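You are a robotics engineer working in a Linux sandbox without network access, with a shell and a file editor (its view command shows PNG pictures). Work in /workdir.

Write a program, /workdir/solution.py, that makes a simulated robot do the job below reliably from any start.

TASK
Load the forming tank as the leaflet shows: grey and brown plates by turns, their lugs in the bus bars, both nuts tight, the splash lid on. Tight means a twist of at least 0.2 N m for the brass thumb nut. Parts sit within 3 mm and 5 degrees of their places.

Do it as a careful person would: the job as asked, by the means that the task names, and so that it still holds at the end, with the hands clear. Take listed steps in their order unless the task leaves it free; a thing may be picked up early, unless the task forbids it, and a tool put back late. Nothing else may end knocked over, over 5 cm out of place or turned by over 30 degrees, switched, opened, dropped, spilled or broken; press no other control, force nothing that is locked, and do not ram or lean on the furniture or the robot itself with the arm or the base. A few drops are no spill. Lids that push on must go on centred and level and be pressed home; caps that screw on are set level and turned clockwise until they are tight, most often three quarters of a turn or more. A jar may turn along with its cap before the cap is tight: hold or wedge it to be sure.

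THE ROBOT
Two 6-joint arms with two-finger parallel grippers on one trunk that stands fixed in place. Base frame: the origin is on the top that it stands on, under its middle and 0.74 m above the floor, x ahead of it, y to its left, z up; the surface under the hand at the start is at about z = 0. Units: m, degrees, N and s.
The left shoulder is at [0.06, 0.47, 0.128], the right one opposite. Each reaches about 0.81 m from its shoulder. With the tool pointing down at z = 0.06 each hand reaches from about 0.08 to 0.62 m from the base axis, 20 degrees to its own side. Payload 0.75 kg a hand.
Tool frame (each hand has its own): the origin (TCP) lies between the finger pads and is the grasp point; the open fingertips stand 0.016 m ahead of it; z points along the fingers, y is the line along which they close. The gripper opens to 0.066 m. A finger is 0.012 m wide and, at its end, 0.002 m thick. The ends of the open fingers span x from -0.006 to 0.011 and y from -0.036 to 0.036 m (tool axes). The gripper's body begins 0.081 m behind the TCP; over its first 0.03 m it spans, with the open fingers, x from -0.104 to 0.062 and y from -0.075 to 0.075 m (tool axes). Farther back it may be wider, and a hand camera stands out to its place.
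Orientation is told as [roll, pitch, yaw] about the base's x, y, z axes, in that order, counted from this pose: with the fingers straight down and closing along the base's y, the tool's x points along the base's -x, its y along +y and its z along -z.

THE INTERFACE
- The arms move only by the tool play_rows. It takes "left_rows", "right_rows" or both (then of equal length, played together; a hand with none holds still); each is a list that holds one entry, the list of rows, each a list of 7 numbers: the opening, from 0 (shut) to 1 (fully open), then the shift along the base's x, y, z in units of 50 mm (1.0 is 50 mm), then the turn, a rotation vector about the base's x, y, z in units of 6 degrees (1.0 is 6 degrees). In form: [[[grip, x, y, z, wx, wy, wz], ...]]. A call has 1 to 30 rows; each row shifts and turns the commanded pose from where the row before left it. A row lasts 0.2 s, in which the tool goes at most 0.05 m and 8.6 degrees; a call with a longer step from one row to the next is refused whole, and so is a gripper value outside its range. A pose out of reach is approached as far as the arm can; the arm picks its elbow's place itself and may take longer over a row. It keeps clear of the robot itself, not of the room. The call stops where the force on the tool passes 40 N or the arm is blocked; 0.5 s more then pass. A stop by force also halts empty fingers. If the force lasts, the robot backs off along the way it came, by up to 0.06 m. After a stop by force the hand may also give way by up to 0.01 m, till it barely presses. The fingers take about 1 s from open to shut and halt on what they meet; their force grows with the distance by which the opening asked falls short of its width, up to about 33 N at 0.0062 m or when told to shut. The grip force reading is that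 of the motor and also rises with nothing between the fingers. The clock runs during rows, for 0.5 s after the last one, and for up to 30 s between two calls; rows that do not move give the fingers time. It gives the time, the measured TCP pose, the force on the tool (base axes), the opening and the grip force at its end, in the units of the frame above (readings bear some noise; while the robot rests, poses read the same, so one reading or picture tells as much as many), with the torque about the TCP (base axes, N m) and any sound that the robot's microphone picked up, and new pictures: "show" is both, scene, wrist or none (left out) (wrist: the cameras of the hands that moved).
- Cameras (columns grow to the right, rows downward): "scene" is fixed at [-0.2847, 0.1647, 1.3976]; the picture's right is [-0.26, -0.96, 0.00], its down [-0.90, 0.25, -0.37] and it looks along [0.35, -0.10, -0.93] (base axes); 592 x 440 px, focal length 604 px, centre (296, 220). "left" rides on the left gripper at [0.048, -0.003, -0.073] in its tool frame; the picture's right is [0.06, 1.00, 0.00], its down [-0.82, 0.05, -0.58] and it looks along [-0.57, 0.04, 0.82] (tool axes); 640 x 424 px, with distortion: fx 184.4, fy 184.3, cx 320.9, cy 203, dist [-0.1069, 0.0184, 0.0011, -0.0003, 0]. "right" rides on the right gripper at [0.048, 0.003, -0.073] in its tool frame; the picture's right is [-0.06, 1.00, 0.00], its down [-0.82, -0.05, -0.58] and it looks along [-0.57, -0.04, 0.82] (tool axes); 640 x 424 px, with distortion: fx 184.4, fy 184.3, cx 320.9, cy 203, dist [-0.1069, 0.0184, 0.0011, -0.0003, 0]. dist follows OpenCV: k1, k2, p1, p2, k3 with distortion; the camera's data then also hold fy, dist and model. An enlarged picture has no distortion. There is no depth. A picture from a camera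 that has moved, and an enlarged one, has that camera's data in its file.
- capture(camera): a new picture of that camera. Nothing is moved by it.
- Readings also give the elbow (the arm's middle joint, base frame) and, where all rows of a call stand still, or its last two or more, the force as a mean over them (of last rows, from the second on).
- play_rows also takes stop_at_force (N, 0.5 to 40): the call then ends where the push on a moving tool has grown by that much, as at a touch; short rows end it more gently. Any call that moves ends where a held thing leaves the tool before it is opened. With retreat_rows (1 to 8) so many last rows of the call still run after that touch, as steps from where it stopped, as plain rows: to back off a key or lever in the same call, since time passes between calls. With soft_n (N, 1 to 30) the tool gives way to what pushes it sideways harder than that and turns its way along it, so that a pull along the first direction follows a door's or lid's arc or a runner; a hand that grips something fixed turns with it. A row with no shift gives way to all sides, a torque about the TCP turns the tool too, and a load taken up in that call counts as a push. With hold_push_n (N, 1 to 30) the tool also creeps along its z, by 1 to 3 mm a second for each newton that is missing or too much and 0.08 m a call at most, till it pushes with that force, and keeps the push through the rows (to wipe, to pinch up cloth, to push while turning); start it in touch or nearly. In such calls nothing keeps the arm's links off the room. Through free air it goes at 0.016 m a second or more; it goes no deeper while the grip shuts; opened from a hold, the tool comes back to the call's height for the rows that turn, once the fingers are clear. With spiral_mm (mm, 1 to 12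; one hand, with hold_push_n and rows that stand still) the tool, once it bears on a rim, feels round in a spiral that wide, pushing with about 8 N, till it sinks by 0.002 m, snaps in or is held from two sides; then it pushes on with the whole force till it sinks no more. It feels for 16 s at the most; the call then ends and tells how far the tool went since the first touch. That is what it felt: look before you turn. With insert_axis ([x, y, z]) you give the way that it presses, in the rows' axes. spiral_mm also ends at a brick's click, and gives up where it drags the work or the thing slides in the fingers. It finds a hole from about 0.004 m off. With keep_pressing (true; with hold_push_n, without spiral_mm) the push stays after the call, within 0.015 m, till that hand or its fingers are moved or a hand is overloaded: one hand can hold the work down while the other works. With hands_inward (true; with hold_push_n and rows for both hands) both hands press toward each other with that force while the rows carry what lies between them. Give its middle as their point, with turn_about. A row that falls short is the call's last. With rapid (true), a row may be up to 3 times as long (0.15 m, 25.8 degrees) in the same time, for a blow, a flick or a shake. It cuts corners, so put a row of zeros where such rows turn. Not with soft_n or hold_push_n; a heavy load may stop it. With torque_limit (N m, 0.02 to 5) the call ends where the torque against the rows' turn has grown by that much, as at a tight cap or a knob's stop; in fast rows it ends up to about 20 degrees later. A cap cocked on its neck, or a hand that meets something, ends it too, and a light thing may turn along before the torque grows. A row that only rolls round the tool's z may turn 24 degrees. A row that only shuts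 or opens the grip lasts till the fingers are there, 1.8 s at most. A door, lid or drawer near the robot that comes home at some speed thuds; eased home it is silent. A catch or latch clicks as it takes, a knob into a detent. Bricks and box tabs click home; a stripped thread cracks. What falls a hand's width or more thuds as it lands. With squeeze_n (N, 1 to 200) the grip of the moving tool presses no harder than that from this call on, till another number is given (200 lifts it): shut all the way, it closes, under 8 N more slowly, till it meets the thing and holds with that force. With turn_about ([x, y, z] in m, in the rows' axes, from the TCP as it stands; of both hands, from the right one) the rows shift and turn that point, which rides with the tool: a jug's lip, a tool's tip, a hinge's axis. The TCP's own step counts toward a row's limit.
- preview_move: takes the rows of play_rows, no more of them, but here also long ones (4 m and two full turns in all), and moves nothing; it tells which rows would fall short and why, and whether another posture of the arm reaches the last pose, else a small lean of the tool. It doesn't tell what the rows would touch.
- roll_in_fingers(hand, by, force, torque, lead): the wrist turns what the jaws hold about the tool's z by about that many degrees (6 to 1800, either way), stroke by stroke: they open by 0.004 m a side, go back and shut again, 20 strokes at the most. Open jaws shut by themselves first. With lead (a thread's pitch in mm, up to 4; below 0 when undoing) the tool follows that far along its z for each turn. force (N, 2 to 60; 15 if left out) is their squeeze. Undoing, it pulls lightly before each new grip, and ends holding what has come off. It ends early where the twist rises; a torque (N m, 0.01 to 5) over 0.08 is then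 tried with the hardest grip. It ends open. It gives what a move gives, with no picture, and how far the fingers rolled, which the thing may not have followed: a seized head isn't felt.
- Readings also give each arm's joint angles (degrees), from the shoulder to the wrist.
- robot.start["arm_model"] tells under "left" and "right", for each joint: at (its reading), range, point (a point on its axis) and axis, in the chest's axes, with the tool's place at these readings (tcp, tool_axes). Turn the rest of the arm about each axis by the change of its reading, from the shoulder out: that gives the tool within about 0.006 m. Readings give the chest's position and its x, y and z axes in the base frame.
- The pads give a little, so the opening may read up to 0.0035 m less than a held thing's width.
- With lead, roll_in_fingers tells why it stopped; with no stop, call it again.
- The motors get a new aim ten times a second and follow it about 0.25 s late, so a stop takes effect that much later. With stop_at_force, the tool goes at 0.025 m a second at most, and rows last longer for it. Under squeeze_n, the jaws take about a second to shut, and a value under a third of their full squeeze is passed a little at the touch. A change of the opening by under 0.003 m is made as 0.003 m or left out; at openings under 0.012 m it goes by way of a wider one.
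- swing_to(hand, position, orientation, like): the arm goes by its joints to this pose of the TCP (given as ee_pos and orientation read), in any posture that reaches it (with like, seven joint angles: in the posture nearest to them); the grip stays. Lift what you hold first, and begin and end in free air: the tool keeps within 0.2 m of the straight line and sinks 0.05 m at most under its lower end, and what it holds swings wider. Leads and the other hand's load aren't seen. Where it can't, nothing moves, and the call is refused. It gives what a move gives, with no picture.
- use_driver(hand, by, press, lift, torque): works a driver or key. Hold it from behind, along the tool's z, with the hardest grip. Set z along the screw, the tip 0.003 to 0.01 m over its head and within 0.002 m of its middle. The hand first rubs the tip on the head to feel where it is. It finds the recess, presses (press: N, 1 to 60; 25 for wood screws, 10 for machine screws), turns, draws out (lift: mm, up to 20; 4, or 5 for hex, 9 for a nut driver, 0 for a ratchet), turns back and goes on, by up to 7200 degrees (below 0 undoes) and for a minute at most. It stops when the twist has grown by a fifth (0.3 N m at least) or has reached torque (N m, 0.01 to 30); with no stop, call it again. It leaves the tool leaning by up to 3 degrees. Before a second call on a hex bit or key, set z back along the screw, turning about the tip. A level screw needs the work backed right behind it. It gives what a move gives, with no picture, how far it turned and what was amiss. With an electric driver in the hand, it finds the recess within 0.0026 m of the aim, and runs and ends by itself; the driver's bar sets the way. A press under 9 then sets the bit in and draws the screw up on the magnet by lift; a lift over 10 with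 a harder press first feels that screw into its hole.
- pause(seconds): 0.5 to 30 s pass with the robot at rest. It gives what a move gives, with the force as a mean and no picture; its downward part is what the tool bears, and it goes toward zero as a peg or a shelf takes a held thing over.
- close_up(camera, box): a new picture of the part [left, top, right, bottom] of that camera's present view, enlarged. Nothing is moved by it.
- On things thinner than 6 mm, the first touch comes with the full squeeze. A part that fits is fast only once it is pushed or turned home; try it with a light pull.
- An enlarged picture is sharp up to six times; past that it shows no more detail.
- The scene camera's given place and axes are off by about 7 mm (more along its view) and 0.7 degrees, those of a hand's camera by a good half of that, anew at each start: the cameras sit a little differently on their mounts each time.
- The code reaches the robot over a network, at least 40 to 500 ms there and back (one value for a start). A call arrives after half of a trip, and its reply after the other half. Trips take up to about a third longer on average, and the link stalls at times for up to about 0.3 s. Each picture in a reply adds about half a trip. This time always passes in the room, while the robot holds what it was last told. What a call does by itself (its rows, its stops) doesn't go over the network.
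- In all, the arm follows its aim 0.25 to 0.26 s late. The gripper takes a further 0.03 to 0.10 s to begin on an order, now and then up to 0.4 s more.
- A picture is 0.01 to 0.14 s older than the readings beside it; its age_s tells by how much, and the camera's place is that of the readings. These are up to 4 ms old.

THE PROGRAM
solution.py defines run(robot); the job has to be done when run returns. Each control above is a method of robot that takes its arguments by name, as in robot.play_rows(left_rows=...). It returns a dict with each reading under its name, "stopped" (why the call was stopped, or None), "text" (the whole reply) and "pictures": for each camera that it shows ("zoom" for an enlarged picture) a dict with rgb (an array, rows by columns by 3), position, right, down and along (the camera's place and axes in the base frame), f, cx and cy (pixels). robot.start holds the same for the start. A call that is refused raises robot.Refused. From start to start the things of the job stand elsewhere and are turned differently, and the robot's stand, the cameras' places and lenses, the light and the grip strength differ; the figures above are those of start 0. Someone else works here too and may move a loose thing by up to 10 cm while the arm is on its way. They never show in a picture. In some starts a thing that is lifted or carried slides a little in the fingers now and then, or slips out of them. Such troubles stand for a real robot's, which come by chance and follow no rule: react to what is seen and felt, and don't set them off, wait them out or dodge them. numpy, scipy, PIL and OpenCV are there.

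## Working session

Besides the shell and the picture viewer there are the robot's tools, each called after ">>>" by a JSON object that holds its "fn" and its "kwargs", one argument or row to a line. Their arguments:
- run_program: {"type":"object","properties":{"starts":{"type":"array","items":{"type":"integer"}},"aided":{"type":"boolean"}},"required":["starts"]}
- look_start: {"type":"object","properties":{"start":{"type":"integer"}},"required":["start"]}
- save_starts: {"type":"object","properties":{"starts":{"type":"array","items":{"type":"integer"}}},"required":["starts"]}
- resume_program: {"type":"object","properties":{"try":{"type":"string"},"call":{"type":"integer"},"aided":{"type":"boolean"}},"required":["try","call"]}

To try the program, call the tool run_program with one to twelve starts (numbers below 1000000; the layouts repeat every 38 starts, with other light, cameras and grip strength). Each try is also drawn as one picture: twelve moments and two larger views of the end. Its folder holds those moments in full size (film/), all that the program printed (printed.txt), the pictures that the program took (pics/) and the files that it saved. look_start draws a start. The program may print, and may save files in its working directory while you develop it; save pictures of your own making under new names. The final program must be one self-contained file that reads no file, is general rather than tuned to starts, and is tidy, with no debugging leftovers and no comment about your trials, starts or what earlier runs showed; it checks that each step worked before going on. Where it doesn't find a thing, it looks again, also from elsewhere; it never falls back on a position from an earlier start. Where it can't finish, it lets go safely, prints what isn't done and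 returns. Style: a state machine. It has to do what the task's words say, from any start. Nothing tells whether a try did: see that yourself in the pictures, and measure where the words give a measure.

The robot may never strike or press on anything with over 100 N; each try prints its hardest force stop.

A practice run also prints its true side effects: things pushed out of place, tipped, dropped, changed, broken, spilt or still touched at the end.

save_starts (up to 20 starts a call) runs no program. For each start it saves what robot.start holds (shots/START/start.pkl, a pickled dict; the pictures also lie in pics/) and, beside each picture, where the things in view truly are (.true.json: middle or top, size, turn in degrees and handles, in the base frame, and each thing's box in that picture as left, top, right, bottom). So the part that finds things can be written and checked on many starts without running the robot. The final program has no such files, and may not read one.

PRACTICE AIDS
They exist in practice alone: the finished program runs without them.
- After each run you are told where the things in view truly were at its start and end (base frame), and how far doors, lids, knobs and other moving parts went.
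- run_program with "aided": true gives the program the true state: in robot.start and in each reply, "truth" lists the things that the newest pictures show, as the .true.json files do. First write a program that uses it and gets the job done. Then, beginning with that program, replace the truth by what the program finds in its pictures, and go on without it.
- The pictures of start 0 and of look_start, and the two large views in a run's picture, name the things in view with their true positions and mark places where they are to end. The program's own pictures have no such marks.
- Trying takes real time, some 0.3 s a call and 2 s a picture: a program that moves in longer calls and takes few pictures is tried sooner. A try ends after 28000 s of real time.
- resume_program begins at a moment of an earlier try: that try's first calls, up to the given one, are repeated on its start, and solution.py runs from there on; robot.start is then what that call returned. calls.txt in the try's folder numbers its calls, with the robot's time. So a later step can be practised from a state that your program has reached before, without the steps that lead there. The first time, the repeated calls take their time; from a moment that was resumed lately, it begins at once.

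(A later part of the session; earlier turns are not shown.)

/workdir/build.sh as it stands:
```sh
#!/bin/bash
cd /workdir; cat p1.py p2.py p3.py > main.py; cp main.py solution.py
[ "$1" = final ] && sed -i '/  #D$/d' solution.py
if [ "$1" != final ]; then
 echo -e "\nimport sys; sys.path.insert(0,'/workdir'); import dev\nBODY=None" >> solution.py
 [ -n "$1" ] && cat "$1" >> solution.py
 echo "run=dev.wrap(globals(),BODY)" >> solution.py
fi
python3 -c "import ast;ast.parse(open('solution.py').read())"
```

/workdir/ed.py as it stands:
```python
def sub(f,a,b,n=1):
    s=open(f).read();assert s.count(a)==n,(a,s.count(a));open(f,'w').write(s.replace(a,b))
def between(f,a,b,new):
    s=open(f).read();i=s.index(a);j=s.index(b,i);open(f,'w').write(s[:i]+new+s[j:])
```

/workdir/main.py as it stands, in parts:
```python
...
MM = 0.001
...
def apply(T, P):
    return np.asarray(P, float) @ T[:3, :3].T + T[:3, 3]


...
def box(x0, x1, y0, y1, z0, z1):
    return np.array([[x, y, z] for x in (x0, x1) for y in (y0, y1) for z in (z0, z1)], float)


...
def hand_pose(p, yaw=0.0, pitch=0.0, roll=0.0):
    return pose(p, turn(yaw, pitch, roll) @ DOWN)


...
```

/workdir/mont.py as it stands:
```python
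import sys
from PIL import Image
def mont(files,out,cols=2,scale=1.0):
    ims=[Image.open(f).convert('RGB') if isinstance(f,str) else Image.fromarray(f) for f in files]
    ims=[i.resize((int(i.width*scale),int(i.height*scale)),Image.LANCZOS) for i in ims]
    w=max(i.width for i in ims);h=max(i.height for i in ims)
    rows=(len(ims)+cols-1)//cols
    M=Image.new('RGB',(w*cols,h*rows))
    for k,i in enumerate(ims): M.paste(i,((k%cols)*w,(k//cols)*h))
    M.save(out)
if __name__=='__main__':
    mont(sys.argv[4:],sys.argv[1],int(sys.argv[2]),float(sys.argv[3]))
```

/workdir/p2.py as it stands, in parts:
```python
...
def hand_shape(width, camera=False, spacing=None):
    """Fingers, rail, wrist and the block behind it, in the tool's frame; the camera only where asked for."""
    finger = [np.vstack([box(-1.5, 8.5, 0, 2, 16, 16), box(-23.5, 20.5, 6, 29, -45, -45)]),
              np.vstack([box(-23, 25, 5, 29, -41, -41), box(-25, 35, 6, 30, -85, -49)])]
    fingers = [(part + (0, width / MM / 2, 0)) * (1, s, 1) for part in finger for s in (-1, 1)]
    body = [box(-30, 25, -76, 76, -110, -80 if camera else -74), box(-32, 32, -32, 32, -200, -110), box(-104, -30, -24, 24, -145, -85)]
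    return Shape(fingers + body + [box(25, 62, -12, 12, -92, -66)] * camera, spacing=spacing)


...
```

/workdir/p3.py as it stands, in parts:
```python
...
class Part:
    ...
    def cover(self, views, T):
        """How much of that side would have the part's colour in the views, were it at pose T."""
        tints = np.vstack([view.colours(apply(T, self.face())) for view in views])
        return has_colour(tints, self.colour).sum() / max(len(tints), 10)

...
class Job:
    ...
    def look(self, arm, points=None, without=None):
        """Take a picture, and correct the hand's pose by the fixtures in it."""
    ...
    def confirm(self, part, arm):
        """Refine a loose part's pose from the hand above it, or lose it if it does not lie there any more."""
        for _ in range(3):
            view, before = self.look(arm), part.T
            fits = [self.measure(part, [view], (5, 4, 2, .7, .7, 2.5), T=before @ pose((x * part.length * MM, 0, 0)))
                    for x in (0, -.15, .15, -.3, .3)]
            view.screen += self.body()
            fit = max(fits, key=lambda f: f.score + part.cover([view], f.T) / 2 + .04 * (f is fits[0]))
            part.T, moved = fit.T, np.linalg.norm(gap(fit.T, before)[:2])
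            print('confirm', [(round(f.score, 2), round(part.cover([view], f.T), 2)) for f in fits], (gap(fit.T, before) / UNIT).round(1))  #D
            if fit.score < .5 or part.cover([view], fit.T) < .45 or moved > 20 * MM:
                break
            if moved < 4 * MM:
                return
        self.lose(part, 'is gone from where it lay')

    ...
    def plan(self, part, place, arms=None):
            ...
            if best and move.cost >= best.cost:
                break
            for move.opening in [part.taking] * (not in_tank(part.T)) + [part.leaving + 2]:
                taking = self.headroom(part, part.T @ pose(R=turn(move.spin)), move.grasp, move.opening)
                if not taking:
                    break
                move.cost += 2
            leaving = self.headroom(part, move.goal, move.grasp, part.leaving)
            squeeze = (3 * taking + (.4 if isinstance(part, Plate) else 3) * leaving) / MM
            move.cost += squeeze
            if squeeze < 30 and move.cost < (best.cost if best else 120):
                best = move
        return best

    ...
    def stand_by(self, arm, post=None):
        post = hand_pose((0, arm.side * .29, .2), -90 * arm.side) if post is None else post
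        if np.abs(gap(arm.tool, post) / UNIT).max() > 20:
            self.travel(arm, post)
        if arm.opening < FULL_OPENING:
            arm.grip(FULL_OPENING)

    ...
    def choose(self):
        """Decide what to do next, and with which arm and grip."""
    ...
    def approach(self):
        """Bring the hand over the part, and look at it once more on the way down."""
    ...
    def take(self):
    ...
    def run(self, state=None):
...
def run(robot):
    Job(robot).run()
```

```bash
cd /workdir && cat > e2.py <<'E'
from ed import *
f='p3.py'
sub(f,"(.4 if isinstance(part, Plate) else 3) * leaving) / MM","(1.5 if isinstance(part, Plate) else 3) * leaving) / MM")
E
python3 e2.py && ./build.sh && nproc && (for s in 0 5 1 2 13 10; do python3 pl.py a $s | cut -c1-330 & done; wait)
cat > b10.py <<'E'
CK='/workdir/runs/023_start56/ck/0548_choose.pkl'
def BODY(job):
    job.choose();job.approach();job.take()
    a=job.arms[1];T=job.arms[0].tool
    job.look(a,apply(T,box(-110,110,-90,90,-150,20)*MM))
    job.stand_by(a,hand_pose((-.08,-.24,.09),-90,-45))
    job.look(a,apply(T,box(-110,110,-90,90,-150,20)*MM))
    job.run(job.lift)
E
ls runs/023_start56/ck | tail -5; ./build.sh b10.py
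```

```text
2
10 [210.  30.] l>9 t0 c17 h0/10 e41 | l>7 t0 c0 h0/0 e57 | l>5 t0 c0 h0/0 e68 | l>3 t0 c1 h0/0 e78 | l>1 t0 c15 h0/6 e85 | r>6 t0 c3 h0/2 e52 | l>2 t0 c5 h0/0 e81 | r>4 t10 c11 h0/4 e41 | r>6 t0 c4 h0/2 e52 | r>8 t0 c4 h0/2 e64 | l>blue t0 c0 h0/0 e69 | r>red t0 c0 h0/0 e53 | r>brass t25 c12 h0/0 e49 | r>brass t0 c0 h0/0 e84 | r
13 [260.  30.] l>9 t19 c28 h0/10 e45 | l>7 t0 c0 h0/0 e49 | l>5 t0 c0 h0/0 e62 | l>3 t0 c1 h0/0 e72 | l>1 t0 c15 h0/6 e80 | r>6 t0 c5 h0/2 e42 | l>2 t0 c5 h0/0 e75 | r>4 t19 c17 h0/6 e41 | r>6 t0 c6 h0/2 e42 | r>8 t0 c4 h0/2 e57 | l>blue t0 c0 h0/0 e62 | r>red t0 c1 h0/0 e46 | r>brass t25 c16 h0/0 e41 | r>brass t0 c0 h0/0 e79 | 
5 [310. -20.] l>5 t19 c6 h0/0 e47 | r>9 t0 c17 h0/6 e69 | l>7 t36 c14 h0/0 e45 | l>5 t19 c6 h0/0 e47 | l>3 t0 c3 h0/0 e43 | l>1 t0 c15 h0/6 e56 | r>2 t19 c16 h0/2 e41 | r>4 t10 c8 h0/0 e48 | r>6 t0 c4 h0/2 e54 | r>8 t0 c4 h0/2 e65 | l>blue t9 c3 h0/0 e45 | r>red t0 c0 h0/0 e59 | r>brass t25 c14 h0/0 e55 | r>brass t33 c19 h0/0 e1
2 [260. -20.] l>5 t10 c3 h0/0 e47 | r>9 t0 c14 h0/6 e77 | l>7 t28 c12 h0/0 e45 | l>5 t10 c3 h0/0 e47 | l>3 t0 c1 h0/0 e55 | l>1 t0 c15 h0/6 e65 | r>2 t10 c10 h0/0 e42 | r>4 t0 c3 h0/2 e51 | r>6 t0 c4 h0/2 e64 | r>8 t0 c4 h0/2 e74 | l>blue t9 c2 h0/0 e57 | r>red t0 c3 h0/0 e67 | r>brass t14 c8 h0/0 e45 | r>brass t0 c0 h0/0 e91 | 
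1 [310. -70.] l>3 t28 c12 h0/0 e46 | r>9 t0 c14 h0/6 e81 | l>3 t28 c12 h0/0 e46 | r>7 t0 c0 h0/0 e75 | l>3 t28 c11 h0/0 e46 | r>5 t0 c0 h0/0 e66 | l>3 t28 c11 h0/0 e46 | l>1 t19 c25 h0/8 e52 | r>2 t0 c3 h0/2 e48 | r>4 t0 c3 h0/2 e61 | r>6 t0 c4 h0/2 e70 | r>8 t0 c4 h0/2 e79 | l>blue t27 c7 h0/0 e55 | r>red t19 c12 h0/0 e98 | r>b
0 [310.  30.] l>7 t10 c3 h0/0 e46 | r>9 t10 c20 h0/6 e60 | l>7 t10 c3 h0/0 e46 | l>5 t0 c0 h0/0 e52 | l>3 t0 c1 h0/0 e63 | l>1 t0 c15 h0/6 e72 | r>6 t19 c14 h0/2 e49 | l>2 t10 c8 h0/0 e74 | r>4 t28 c23 h0/8 e41 | r>6 t19 c15 h0/2 e49 | r>8 t0 c5 h0/2 e46 | l>blue t0 c0 h0/0 e51 | r>red t9 c2 h0/0 e54 | r>brass t33 c17 h0/0 e48 |
0548_choose.pkl
0562_insert.pkl
0565_recover.pkl
0566_insert.pkl
0594_choose.pkl
```

```bash
cd /workdir && cat > e2.py <<'E'
from ed import *
f='p3.py'
sub(f,"(1.5 if isinstance(part, Plate) else 3) * leaving) / MM","(.4 if isinstance(part, Plate) else 3) * leaving) / MM")
sub(f,"if squeeze < 30 and move.cost","if squeeze < 30 and leaving < 20 * MM and move.cost")
E
python3 e2.py && ./build.sh b10.py; python3 pl.py a 0 | cut -c1-400
```

```text
0 [310.  30.] l>7 t10 c3 h0/0 e46 | r>9 t10 c10 h0/12 e61 | l>7 t10 c3 h0/0 e46 | l>5 t0 c0 h0/0 e52 | l>3 t0 c1 h0/0 e63 | l>1 t0 c5 h0/10 e73 | r>6 t19 c8 h0/6 e50 | l>2 t10 c8 h0/0 e74 | r>4 t28 c14 h0/8 e41 | r>6 t19 c9 h0/6 e50 | r>8 t0 c3 h0/2 e46 | l>blue t0 c0 h0/0 e51 | r>red t9 c2 h0/0 e54 | r>brass t33 c17 h0/0 e48 | r>brass t0 c0 h0/0 e72 | l>green t0 c0 h0/0 e52 34s
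```

>>> {"fn": "resume_program", "kwargs": {
  "try": "023_start56",
  "call": 548,
  "aided": true
}}

```text
start 56: the program ran to its end; ended at 902 s after 15 calls; force stops 1, the hardest at 46 N; side effects: ft lid is still touched; ft bar red is still touched; picture: runs/026_start56/film.png
truly, at the start (base frame, m): small negative plate middle [0.255, 0.356, 0.058], turned -90.0 degrees; small negative plate middle [0.255, 0.325, 0.058], turned 90.0 degrees; small negative plate middle [0.255, 0.288, 0.058], turned -90.0 degrees; small negative plate middle [0.255, 0.254, 0.058], turned 90.0 degrees; small negative plate middle [0.255, 0.223, 0.058], turned -90.0 degrees; small positive plate middle [0.255, -0.171, 0.058], turned -90.0 degrees; small positive plate middle [0.255, -0.202, 0.058], turned 90.0 degrees; small positive plate middle [0.255, -0.239, 0.058], turned -90.0 degrees; small positive plate middle [0.255, -0.273, 0.058], turned 90.0 degrees; red bus bar middle [0.086, -0.301, 0.008], turned -28.0 degrees; blue bus bar middle [0.023, 0.2, 0.008], turned -13.0 degrees; splash lid middle [0.162, 0.002, 0.02], turned -86.0 degrees; brass thumb nut middle [0.216, -0.34, 0.008], turned -152.0 degrees; brass thumb nut middle [0.313, -0.336, 0.008], turned -117.0 degrees; tank leaflet middle [0.522, -0.025, 0.133], turned -100.0 degrees
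truly, at the end (base frame, m): small negative plate middle [0.259, 0.03, 0.06], turned -90.0 degrees; small negative plate middle [0.26, 0.094, 0.06], turned -90.0 degrees; small negative plate middle [0.26, -0.034, 0.06], turned -90.0 degrees; small negative plate middle [0.259, 0.061, 0.06], turned -90.0 degrees; small negative plate middle [0.261, -0.003, 0.06], turned -90.0 degrees; small positive plate middle [0.261, 0.014, 0.06], turned 90.0 degrees; small positive plate middle [0.261, 0.046, 0.06], turned 90.0 degrees; small positive plate middle [0.261, -0.018, 0.06], turned 90.0 degrees; small positive plate middle [0.26, 0.078, 0.06], turned 90.0 degrees; red bus bar middle [0.233, 0.03, 0.111], turned 90.0 degrees; blue bus bar middle [0.287, 0.029, 0.111], turned -90.0 degrees; splash lid middle [0.164, 0.004, 0.02], turned -86.0 degrees; brass thumb nut middle [0.233, -0.061, 0.126], turned 64.0 degrees; brass thumb nut middle [0.287, 0.121, 0.126], turned -115.0 degrees; tank leaflet middle [0.522, -0.025, 0.133], turned -100.0 degrees
  STOPPED 15 play_rows stopped in row 29 (right hand): the force on the tool passed its limit at 46 N (the readings are from after the stop) (hand on the other arm); the com
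Traceback (most recent call last):
  File "/workdir/dev.py", line 77, in run
    (body or G['Job'].run)(job)
    ~~~~~~~~~~~~~~~~~~~~~~^^^^^
  File "solution.py", line 1530, in BODY
    job.stand_by(a,hand_pose((-.08,-.24,.09),-90,-45))
    ~~~~~~~~~~~~^^^^^^^^^^^^^^^^^^^^^^^^^^^^^^^^^^^^^^
  File "solution.py", line 1119, in stand_by
    self.travel(arm, post)
    ~~~~~~~~~~~^^^^^^^^^^^
  File "solution.py", line 1114, in travel
    self.drive(arm, *detour, cross, *poses)
    ~~~~~~~~~~^^^^^^^^^^^^^^^^^^^^^^^^^^^^^
  File "solution.py", line 1100, in drive
    raise Trouble(f'the {arm.name} arm was stopped on its way')
<run_path>.Trouble: the right arm was stopped on its way
real 38 s, in calls 34 s, cpu 5 s, calls 15, cal [262.83  30.55  -0.17  -0.13   0.27  -0.6   -0.96   0.35  -0.09  -0.71  -0.49  -0.1    2.39  -0.7   -2.01]
```

```bash
cd /workdir && cat runs/026_start56/log.txt | cut -c1-200; ls runs/026_start56/fits runs/026_start56/pics | head -30; python3 mont.py v/a.png 2 1.1 runs/026_start56/fits/0014.jpg $(ls runs/026_start56/film/* | tail -1)
```

```text
[0 876s] MOVE left green lid -> splash lid 2.5 [-90.   0.   0.] 0 32
[4 884s] confirm [(np.float64(0.85), np.float64(1.0)), (np.float64(0.56), np.float64(0.85)), (np.float64(0.85), np.float64(1.0)), (np.float64(0.43), np.float64(0.7)), (np.float64(0.47), np.float64(0.8
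[5 884s] confirm [(np.float64(0.86), np.float64(1.0)), (np.float64(0.85), np.float64(1.0)), (np.float64(0.57), np.float64(0.85)), (np.float64(0.48), np.float64(0.72)), (np.float64(0.45), np.float64(0.
[7 887s] confirm [(np.float64(0.84), np.float64(1.0)), (np.float64(0.84), np.float64(1.0)), (np.float64(0.63), np.float64(0.98)), (np.float64(0.47), np.float64(0.75)), (np.float64(0.45), np.float64(0.
[13 895s] grip 0.0108 [ 2.2 -1.4  3.8 -0.5 -0.4 -0.3] [ 2.6 -2.5 13.8]
runs/026_start56/fits:
0004.jpg
0005.jpg
0007.jpg
0014.jpg

runs/026_start56/pics:
602_left.json
602_left.png
603_left.json
603_left.png
605_left.json
605_left.png
612_zoom.json
612_zoom.png
```

View /workdir/v/a.png

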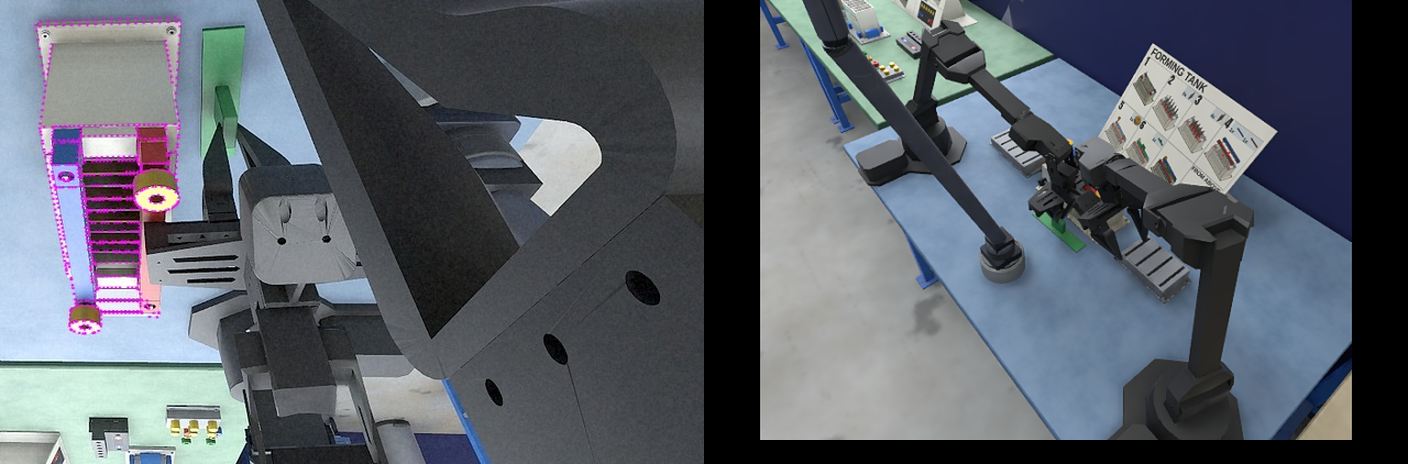

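```bash
cd /workdir && cat > e2.py <<'E'
from ed import *
sub('p2.py',"-80 if camera else -74","-72")
sub('p3.py',"[(round(f.score, 2), round(part.cover([view], f.T), 2)) for f in fits]","np.round([f.score for f in fits], 2), np.round([part.cover([view], f.T) for f in fits], 2)")
E
python3 e2.py && ./build.sh; (python3 pl.py l $(seq 0 18) > v/l1.txt & python3 pl.py l $(seq 19 37) > v/l2.txt; wait); cat v/l1.txt v/l2.txt | sed 's/ e[0-9]*//g; s/h0\/0//g' | cut -c1-150
```

```text
0 [310.  30.] l>blue t0 c0  | r>red t9 c2  | r>brass t33 c17  | r>brass t0 c0  | l>green t0 c0  1s
1 [310. -70.] l>blue t27 c7  | r>red t19 c12  | r>brass t14 c7  | r>brass t0 c0  | r>green t0 c0  1s
2 [260. -20.] l>blue t9 c2  | r>red t0 c3  | r>brass t14 c8  | r>brass t0 c0  | r>green t0 c0  1s
3 [310.  30.] l>blue t0 c0  | r>red t9 c2  | r>brass t33 c16  | r>brass t0 c0  | l>green t0 c0  1s
4 [260. -20.] l>blue t9 c2  | r>red t0 c0  | r>brass t14 c8  | r>brass t25 c15  | r>green t9 c2  1s
5 [310. -20.] l>blue t9 c3  | r>red t0 c0  | r>brass t25 c14  | r>brass t33 c19  | r>green t0 c0  1s
6 [260. -20.] l>blue t9 c2  | r>red t0 c0  | r>brass t14 c8  | r>brass t25 c14  | l>green t27 c12  1s
7 [310.  30.] l>blue t0 c0  | r>red t9 c2  | r>brass t33 c17  | r>brass t0 c0  | l>green t0 c0  1s
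8 [310.  30.] l>blue t27 c7  | r>red t9 c2  | r>brass t33 c17  | r>brass t0 c0  | l>green t0 c0  1s
9 [310.  30.] l>blue t0 c0  | r>red t9 c2  | r>brass t33 c16  | r>brass t0 c0  | l>green t27 c20 h2/0 4s
10 [210.  30.] l>blue t0 c0  | r>red t0 c0  | r>brass t25 c12  | r>brass t0 c0  | l>green t0 c60 h2/0 5s
11 [310.  30.] l>blue t0 c0  | r>red t9 c2  | r>brass t33 c17  | r>brass t0 c0  | l>green t0 c0  1s
12 [310.  30.] l>blue t0 c0  | r>red t9 c2  | r>brass t33 c17  | r>brass t0 c0  | l>green t0 c0  1s
13 [260.  30.] l>blue t0 c0  | r>red t0 c1  | r>brass t25 c16  | r>brass t0 c0  | l>green t9 c2  1s
14 [310.  30.] l>blue t19 c7  | r>red t9 c2  | r>brass t33 c17  | r>brass t33 c22  | l>green t19 c4  1s
15 [260. -20.] l>blue t9 c2  | r>red t0 c0  | r>brass t14 c10  | r>brass t25 c21  | r>green t9 c36 h8/0 5s
16 [310. -70.] l>blue t27 c6  | r>red t0 c0  | r>brass t14 c7  | r>brass t0 c0  | r>green t9 c2  1s
17 [310.  30.] l>blue t19 c6  | r>red t9 c2  | r>brass t33 c17  | r>brass t0 c7  | l>green t0 c0  1s
18 [260.  30.] l>blue t0 c0  | r>red t27 c13  | r>brass t25 c15  | r>brass t0 c0  | l>green t0 c14 h2/0 4s
19 [310.  30.] l>blue t0 c0  | r>red t9 c2  | r>brass t33 c16  | r>brass t0 c0  | l>green t0 c1  1s
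20 [310. -70.] l>blue t27 c5  | r>red t0 c0  | r>brass t14 c7  | r>brass t0 c0  | r>green t0 c0  1s
21 [310.  30.] l>blue t0 c0  | r>red t9 c2  | r>brass t33 c16  | r>brass t0 c0  | l>green t9 c34 h8/0 6s
22 [260. -20.] l>blue t9 c2  | r>red t0 c0  | r>brass t14 c8  | r>brass t33 c21  | r>green t0 c14 h2/0 6s
23 [310. -20.] l>blue t9 c3  | r>red t0 c0  | r>brass t25 c12  | r>brass t0 c0  | r>green t0 c0  1s
24 [310.  30.] l>blue t0 c0  | r>red t9 c2  | r>brass t33 c17  | r>brass t33 c47  | l>green t0 c0  1s
25 [310.  30.] l>blue t0 c0  | r>red t9 c2  | r>brass t33 c16  | r>brass t0 c0  | r>green t19 c4  1s
26 [310.  30.] l>blue t0 c0  | r>red t9 c2  | r>brass t33 c16  | r>brass t0 c0  | l>green t27 c10  3s
27 [310.  30.] l>blue t0 c0  | r>red t9 c2  | r>brass t33 c17  | r>brass t0 c9  | l>green t9 c2  1s
28 [310.  30.] l>blue t0 c0  | r>red t9 c2  | r>brass t33 c16  | r>brass t0 c0  | l>green t0 c0  1s
29 [310.  30.] l>blue t0 c0  | r>red t9 c2  | r>brass t33 c17  | r>brass t0 c0  | l>green t0 c0  1s
30 [260. -20.] l>blue t9 c2  | r>red t0 c0  | r>brass t33 c18  | r>brass t33 c32  | r>green t0 c0  1s
31 [310.  30.] l>blue t0 c0  | r>red t9 c2  | r>brass t33 c18  | r>brass t0 c2  | l>green t0 c14 h2/0 4s
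32 [310.  30.] l>blue t0 c0  | r>red t9 c2  | r>brass t33 c17  | r>brass t0 c0  | r>green t19 c4  1s
33 [310.  30.] l>blue t0 c0  | r>red t9 c2  | r>brass t33 c17  | r>brass t0 c6  | l>green t0 c14 h2/0 5s
34 [310. -70.] l>blue t27 c5  | r>red t0 c0  | r>brass t14 c7  | r>brass t0 c0  | r>green t9 c3  1s
35 [310.  30.] l>blue t0 c0  | r>red t9 c2  | r>brass t33 c17  | r>brass t0 c0  | l>green t27 c8  2s
36 [260.  30.] l>blue t0 c0  | r>red t0 c1  | r>brass t25 c15  | r>brass t0 c0  | l>green t27 c6  1s
37 [310.  30.] l>blue t0 c0  | r>red t9 c2  | r>brass t33 c17  | r>brass t0 c0  | l>green t0 c14 h2/0 3s
```

```bash
cd /workdir && for f in runs/01[7-9]*/log.txt runs/02[0-3]*/log.txt; do grep -A6 "MOVE.*green" $f | grep "MOVE\|grip" | tr '\n' ' ' | sed "s|^|$(echo $f | cut -d/ -f2) |; s/\[[0-9]* [0-9]*s\]//g; s/green lid -> splash lid//; s/MOVE//" | cut -c1-150; echo; done | grep grip | awk '{print}' | sed 's/  */ /g'
```

```text
017_start0 left 0.0 [-90. 0. 0.] 0 grip 0.0108 [0.8 1.1 0.1 0.1 0.1 0.2] 
017_start10 left 2.5 [-90. 0. 0.] 0 grip 0.011 [ 0.8 -1.5 3.9 -0.4 -0.2 0.3] 
017_start11 left 0.0 [-90. 0. 0.] 0 grip 0.0109 [-0.4 0.3 -0.3 0.1 0.1 -0.2] 
017_start13 left 0.0 [-90. 0. 0.] 0 grip 0.0111 [ 0.5 1.1 1.8 0.2 -0. -0.1] 
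017_start2 right 0.0 [90. 0. 0.] 0 grip 0.011 [-0.2 1.1 -0.8 0.2 -0. 0.4] 
017_start21 left 6.5 [-90. -10. -0.] 0 grip 0.0109 [ 1.2 -1.5 3.6 -0.5 -0.4 0.1] 
017_start3 left 0.0 [-90. 0. 0.] 0 grip 0.0108 [ 0.4 0.9 0.7 -0.1 0. -0.1] 
017_start4 right 2.0 [ 90. -10. 0.] 0 grip 0.0108 [ 1. -0.3 -0.4 -0. 0.1 0.1] 
018_start12 left 0.0 [-90. 0. 0.] 0 grip 0.011 [-0.1 0.1 0.2 0. -0.1 -0.3] 
018_start14 left 2.0 [-90. -10. -0.] 0 grip 0.0109 [-0.3 0.3 -0.5 0.2 0.2 0.1] 
018_start15 right 8.6 [ 90. -10. 0.] 180 grip 0.0111 [-0.8 -1.5 -1.9 -0.5 0.1 0.3] 
018_start17 left 0.0 [-90. 0. 0.] 0 grip 0.0108 [-0.2 -0.5 -0.4 -0.1 0. 0.3] 
018_start20 right 0.0 [90. 0. 0.] 0 grip 0.0111 [ 0.2 0.5 -0.1 -0.1 -0.2 -0.1] 
018_start22 right 2.5 [90. 0. 0.] 0 grip 0.0109 [ 0.3 0.5 2.1 0.3 -0.3 -0.2] 
018_start5 right 0.0 [90. 0. 0.] 0 grip 0.0108 [-0.8 1. -0. 0.3 -0. 0.1] 
018_start9 left 20.4 [-90. -10. -0.] 180 grip 0.0108 [-0.1 -1. 1.1 -0.2 -0.2 0.1] 
020_start14 left 0.0 [-90. 0. 0.] 0 32 grip 0.0109 [-0.3 -0.2 -1.3 -0. 0.1 -0. ] 
020_start16 right 2.0 [ 90. -10. 0.] 0 32 grip 0.0108 [ 0.2 -0.2 -0.3 0. -0. -0.1] 
020_start5 right 0.0 [90. 0. 0.] 0 32 grip 0.0108 [-0.6 -0.7 -0.9 -0.3 0. -0.1] 
020_start7 left 0.0 [-90. 0. 0.] 0 32 grip 0.0109 [-0.5 1.3 -1.3 0.1 -0.2 -0. ] 
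022_start19 left 2.0 [-90. -10. -0.] 0 32 grip 0.0108 [ 0.7 0.7 -1.5 0.2 -0.2 0.1] 
022_start23 right 0.1 [90. 0. 0.] 0 32 grip 0.0108 [-0.6 0.1 -1.3 -0.1 -0.1 -0. ] 
022_start25 right 4.0 [ 90. -20. 0.] 0 32 grip 0.0108 [1. 0.9 0.2 0.1 0. 0.3] 
022_start27 left 2.0 [-90. -10. -0.] 0 32 grip 0.0109 [ 1. 1.6 -0.7 0.5 -0. -0.2] 
022_start28 left 0.0 [-90. 0. 0.] 0 32 grip 0.0109 [ 0.5 0.6 -0.6 0.1 -0.4 0.3] 
022_start29 left 0.2 [-90. 0. 0.] 0 32 grip 0.0109 [ 1. 0.9 -0.6 0.1 -0.2 -0. ] 
022_start31 left 2.5 [-90. 0. 0.] 0 32 grip 0.0107 [ 0.3 -1.1 3.6 -0.3 -0.4 -0.2] 
022_start33 left 2.5 [-90. 0. 0.] 0 32 grip 0.0109 [ 2.2 -0.1 2.4 -0.2 -0.2 1. ] 
022_start34 right 2.5 [90. 0. 0.] 0 32 grip 0.0108 [-0.4 0.2 0.3 0. -0. 0.4] 
022_start35 left 2.6 [-90. 0. 0.] 0 32 grip 0.0107 [ 2.6 0.3 3. -0.1 -0.4 -0.3] 
022_start37 left 4.2 [-90. 0. 0.] 0 32 grip 0.011 [-0.1 -1.3 3.7 -0.5 -0.1 0.9] 
023_start39 right 0.0 [90. 0. 0.] 0 32 grip 0.0108 [-1.2 0.4 0.2 0.1 0.3 0.1] 
023_start43 right 0.0 [90. 0. 0.] 0 32 grip 0.0108 [-0.3 -2. -0.9 -0.5 0.2 0.1] 
023_start47 left 4.6 [-90. 0. 0.] 0 22 MOVE left green lid -> splash lid 0.0 [-90. 0. 0.] 0 32 grip 0.0109 [ 0.3 0.1 0.3 -0.1 0. -0.2
023_start52 left 2.6 [-90. 0. 0.] 0 32 grip 0.011 [-0.5 0.8 0.7 0.1 0.2 0. ] 
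023_start56 left 2.5 [-90. 0. 0.] 0 32 grip 0.011 [ 2. -1.7 4.2 -0.5 -0.4 0.6] 
023_start58 right 0.0 [90. 0. 0.] 0 32 grip 0.0111 [-0.4 0.5 -0.3 0.1 -0.1 0. ] 
023_start61 right 0.0 [90. 0. 0.] 0 32 grip 0.0108 [-0.1 -0.4 -1. -0. -0.1 0. ] 
023_start68 right 0.0 [90. 0. 0.] 0 32 grip 0.011 [-0.3 -0.8 -1.3 -0.1 -0.2 0.3] 
023_start74 left 5.6 [-90. -28. -0.] 0 32 grip 0.0109 [-0.5 0.3 0.2 -0.2 -0. -0.2] 
```

```bash
cd /workdir && cat > e2.py <<'E'
from ed import *
sub('p2.py',"""    body = [box(-30, 25, -76, 76, -110, -72), box(-32, 32, -32, 32, -200, -110), box(-104, -30, -24, 24, -145, -85)]
""","""    body = [box(-13, 13, -75, 75, -80, -72), box(-30, 25, -76, 76, -110, -80 if camera else -74),
            box(-32, 32, -32, 32, -200, -110), box(-104, -30, -24, 24, -145, -85)]
""")
E
python3 e2.py && ./build.sh; python3 pl.py l 9 10 15 18 21 22 | sed 's/ e[0-9]*//g; s/h0\/0//g' | cut -c1-150; cat st.py
```

```text
9 [310.  30.] l>blue t0 c0  | r>red t9 c2  | r>brass t33 c16  | r>brass t0 c0  | l>green t27 c10  4s
10 [210.  30.] l>blue t0 c0  | r>red t0 c0  | r>brass t25 c12  | r>brass t0 c0  | l>green t0 c60 h2/0 5s
15 [260. -20.] l>blue t9 c2  | r>red t0 c0  | r>brass t14 c10  | r>brass t25 c21  | r>green t9 c30 h6/0 5s
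18 [260.  30.] l>blue t0 c0  | r>red t27 c13  | r>brass t25 c15  | r>brass t0 c0  | l>green t0 c14 h2/0 4s
21 [310.  30.] l>blue t0 c0  | r>red t9 c2  | r>brass t33 c16  | r>brass t0 c0  | l>green t9 c28 h6/0 5s
22 [260. -20.] l>blue t9 c2  | r>red t0 c0  | r>brass t14 c8  | r>brass t33 c21  | r>green t0 c14 h2/0 5s
import sys,re,glob,numpy as np,collections
np.set_printoptions(precision=2,suppress=True,linewidth=200)
D=collections.defaultdict(list)
nums=lambda l:[float(x) for x in re.findall(r'-?\d+\.?\d*',l.split('] ',1)[1])]
for r in sys.argv[1:]:
  for f in glob.glob(f'runs/{r}_*/log.txt'):
    k=None;n=0
    for l in open(f):
        if 'MOVE ' in l: k=l.split()[5]
        if 'miss' in l and 'Trouble' not in l: n+=1
        if 'lower' in l and n: D[k,'looks'].append([n]);n=0
        if 'CHECK' in l: D[k,'check'].append(nums(l))
        if 'entered' in l: D[k,'entered'].append(nums(l))
        if '] grip' in l: D[k,'grip'].append(np.multiply(nums(l),[1e3]+[1]*6))
        if 'twist' in l: D['nut','twist'].append(np.abs(nums(l)))
        if '] nut' in l: D['nut','see'].append(nums(l))
for k,v in sorted(D.items()):
    v=np.array(v);print(k,len(v),'mean',v.mean(0),'\n     min',v.min(0),'max',v.max(0))
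```

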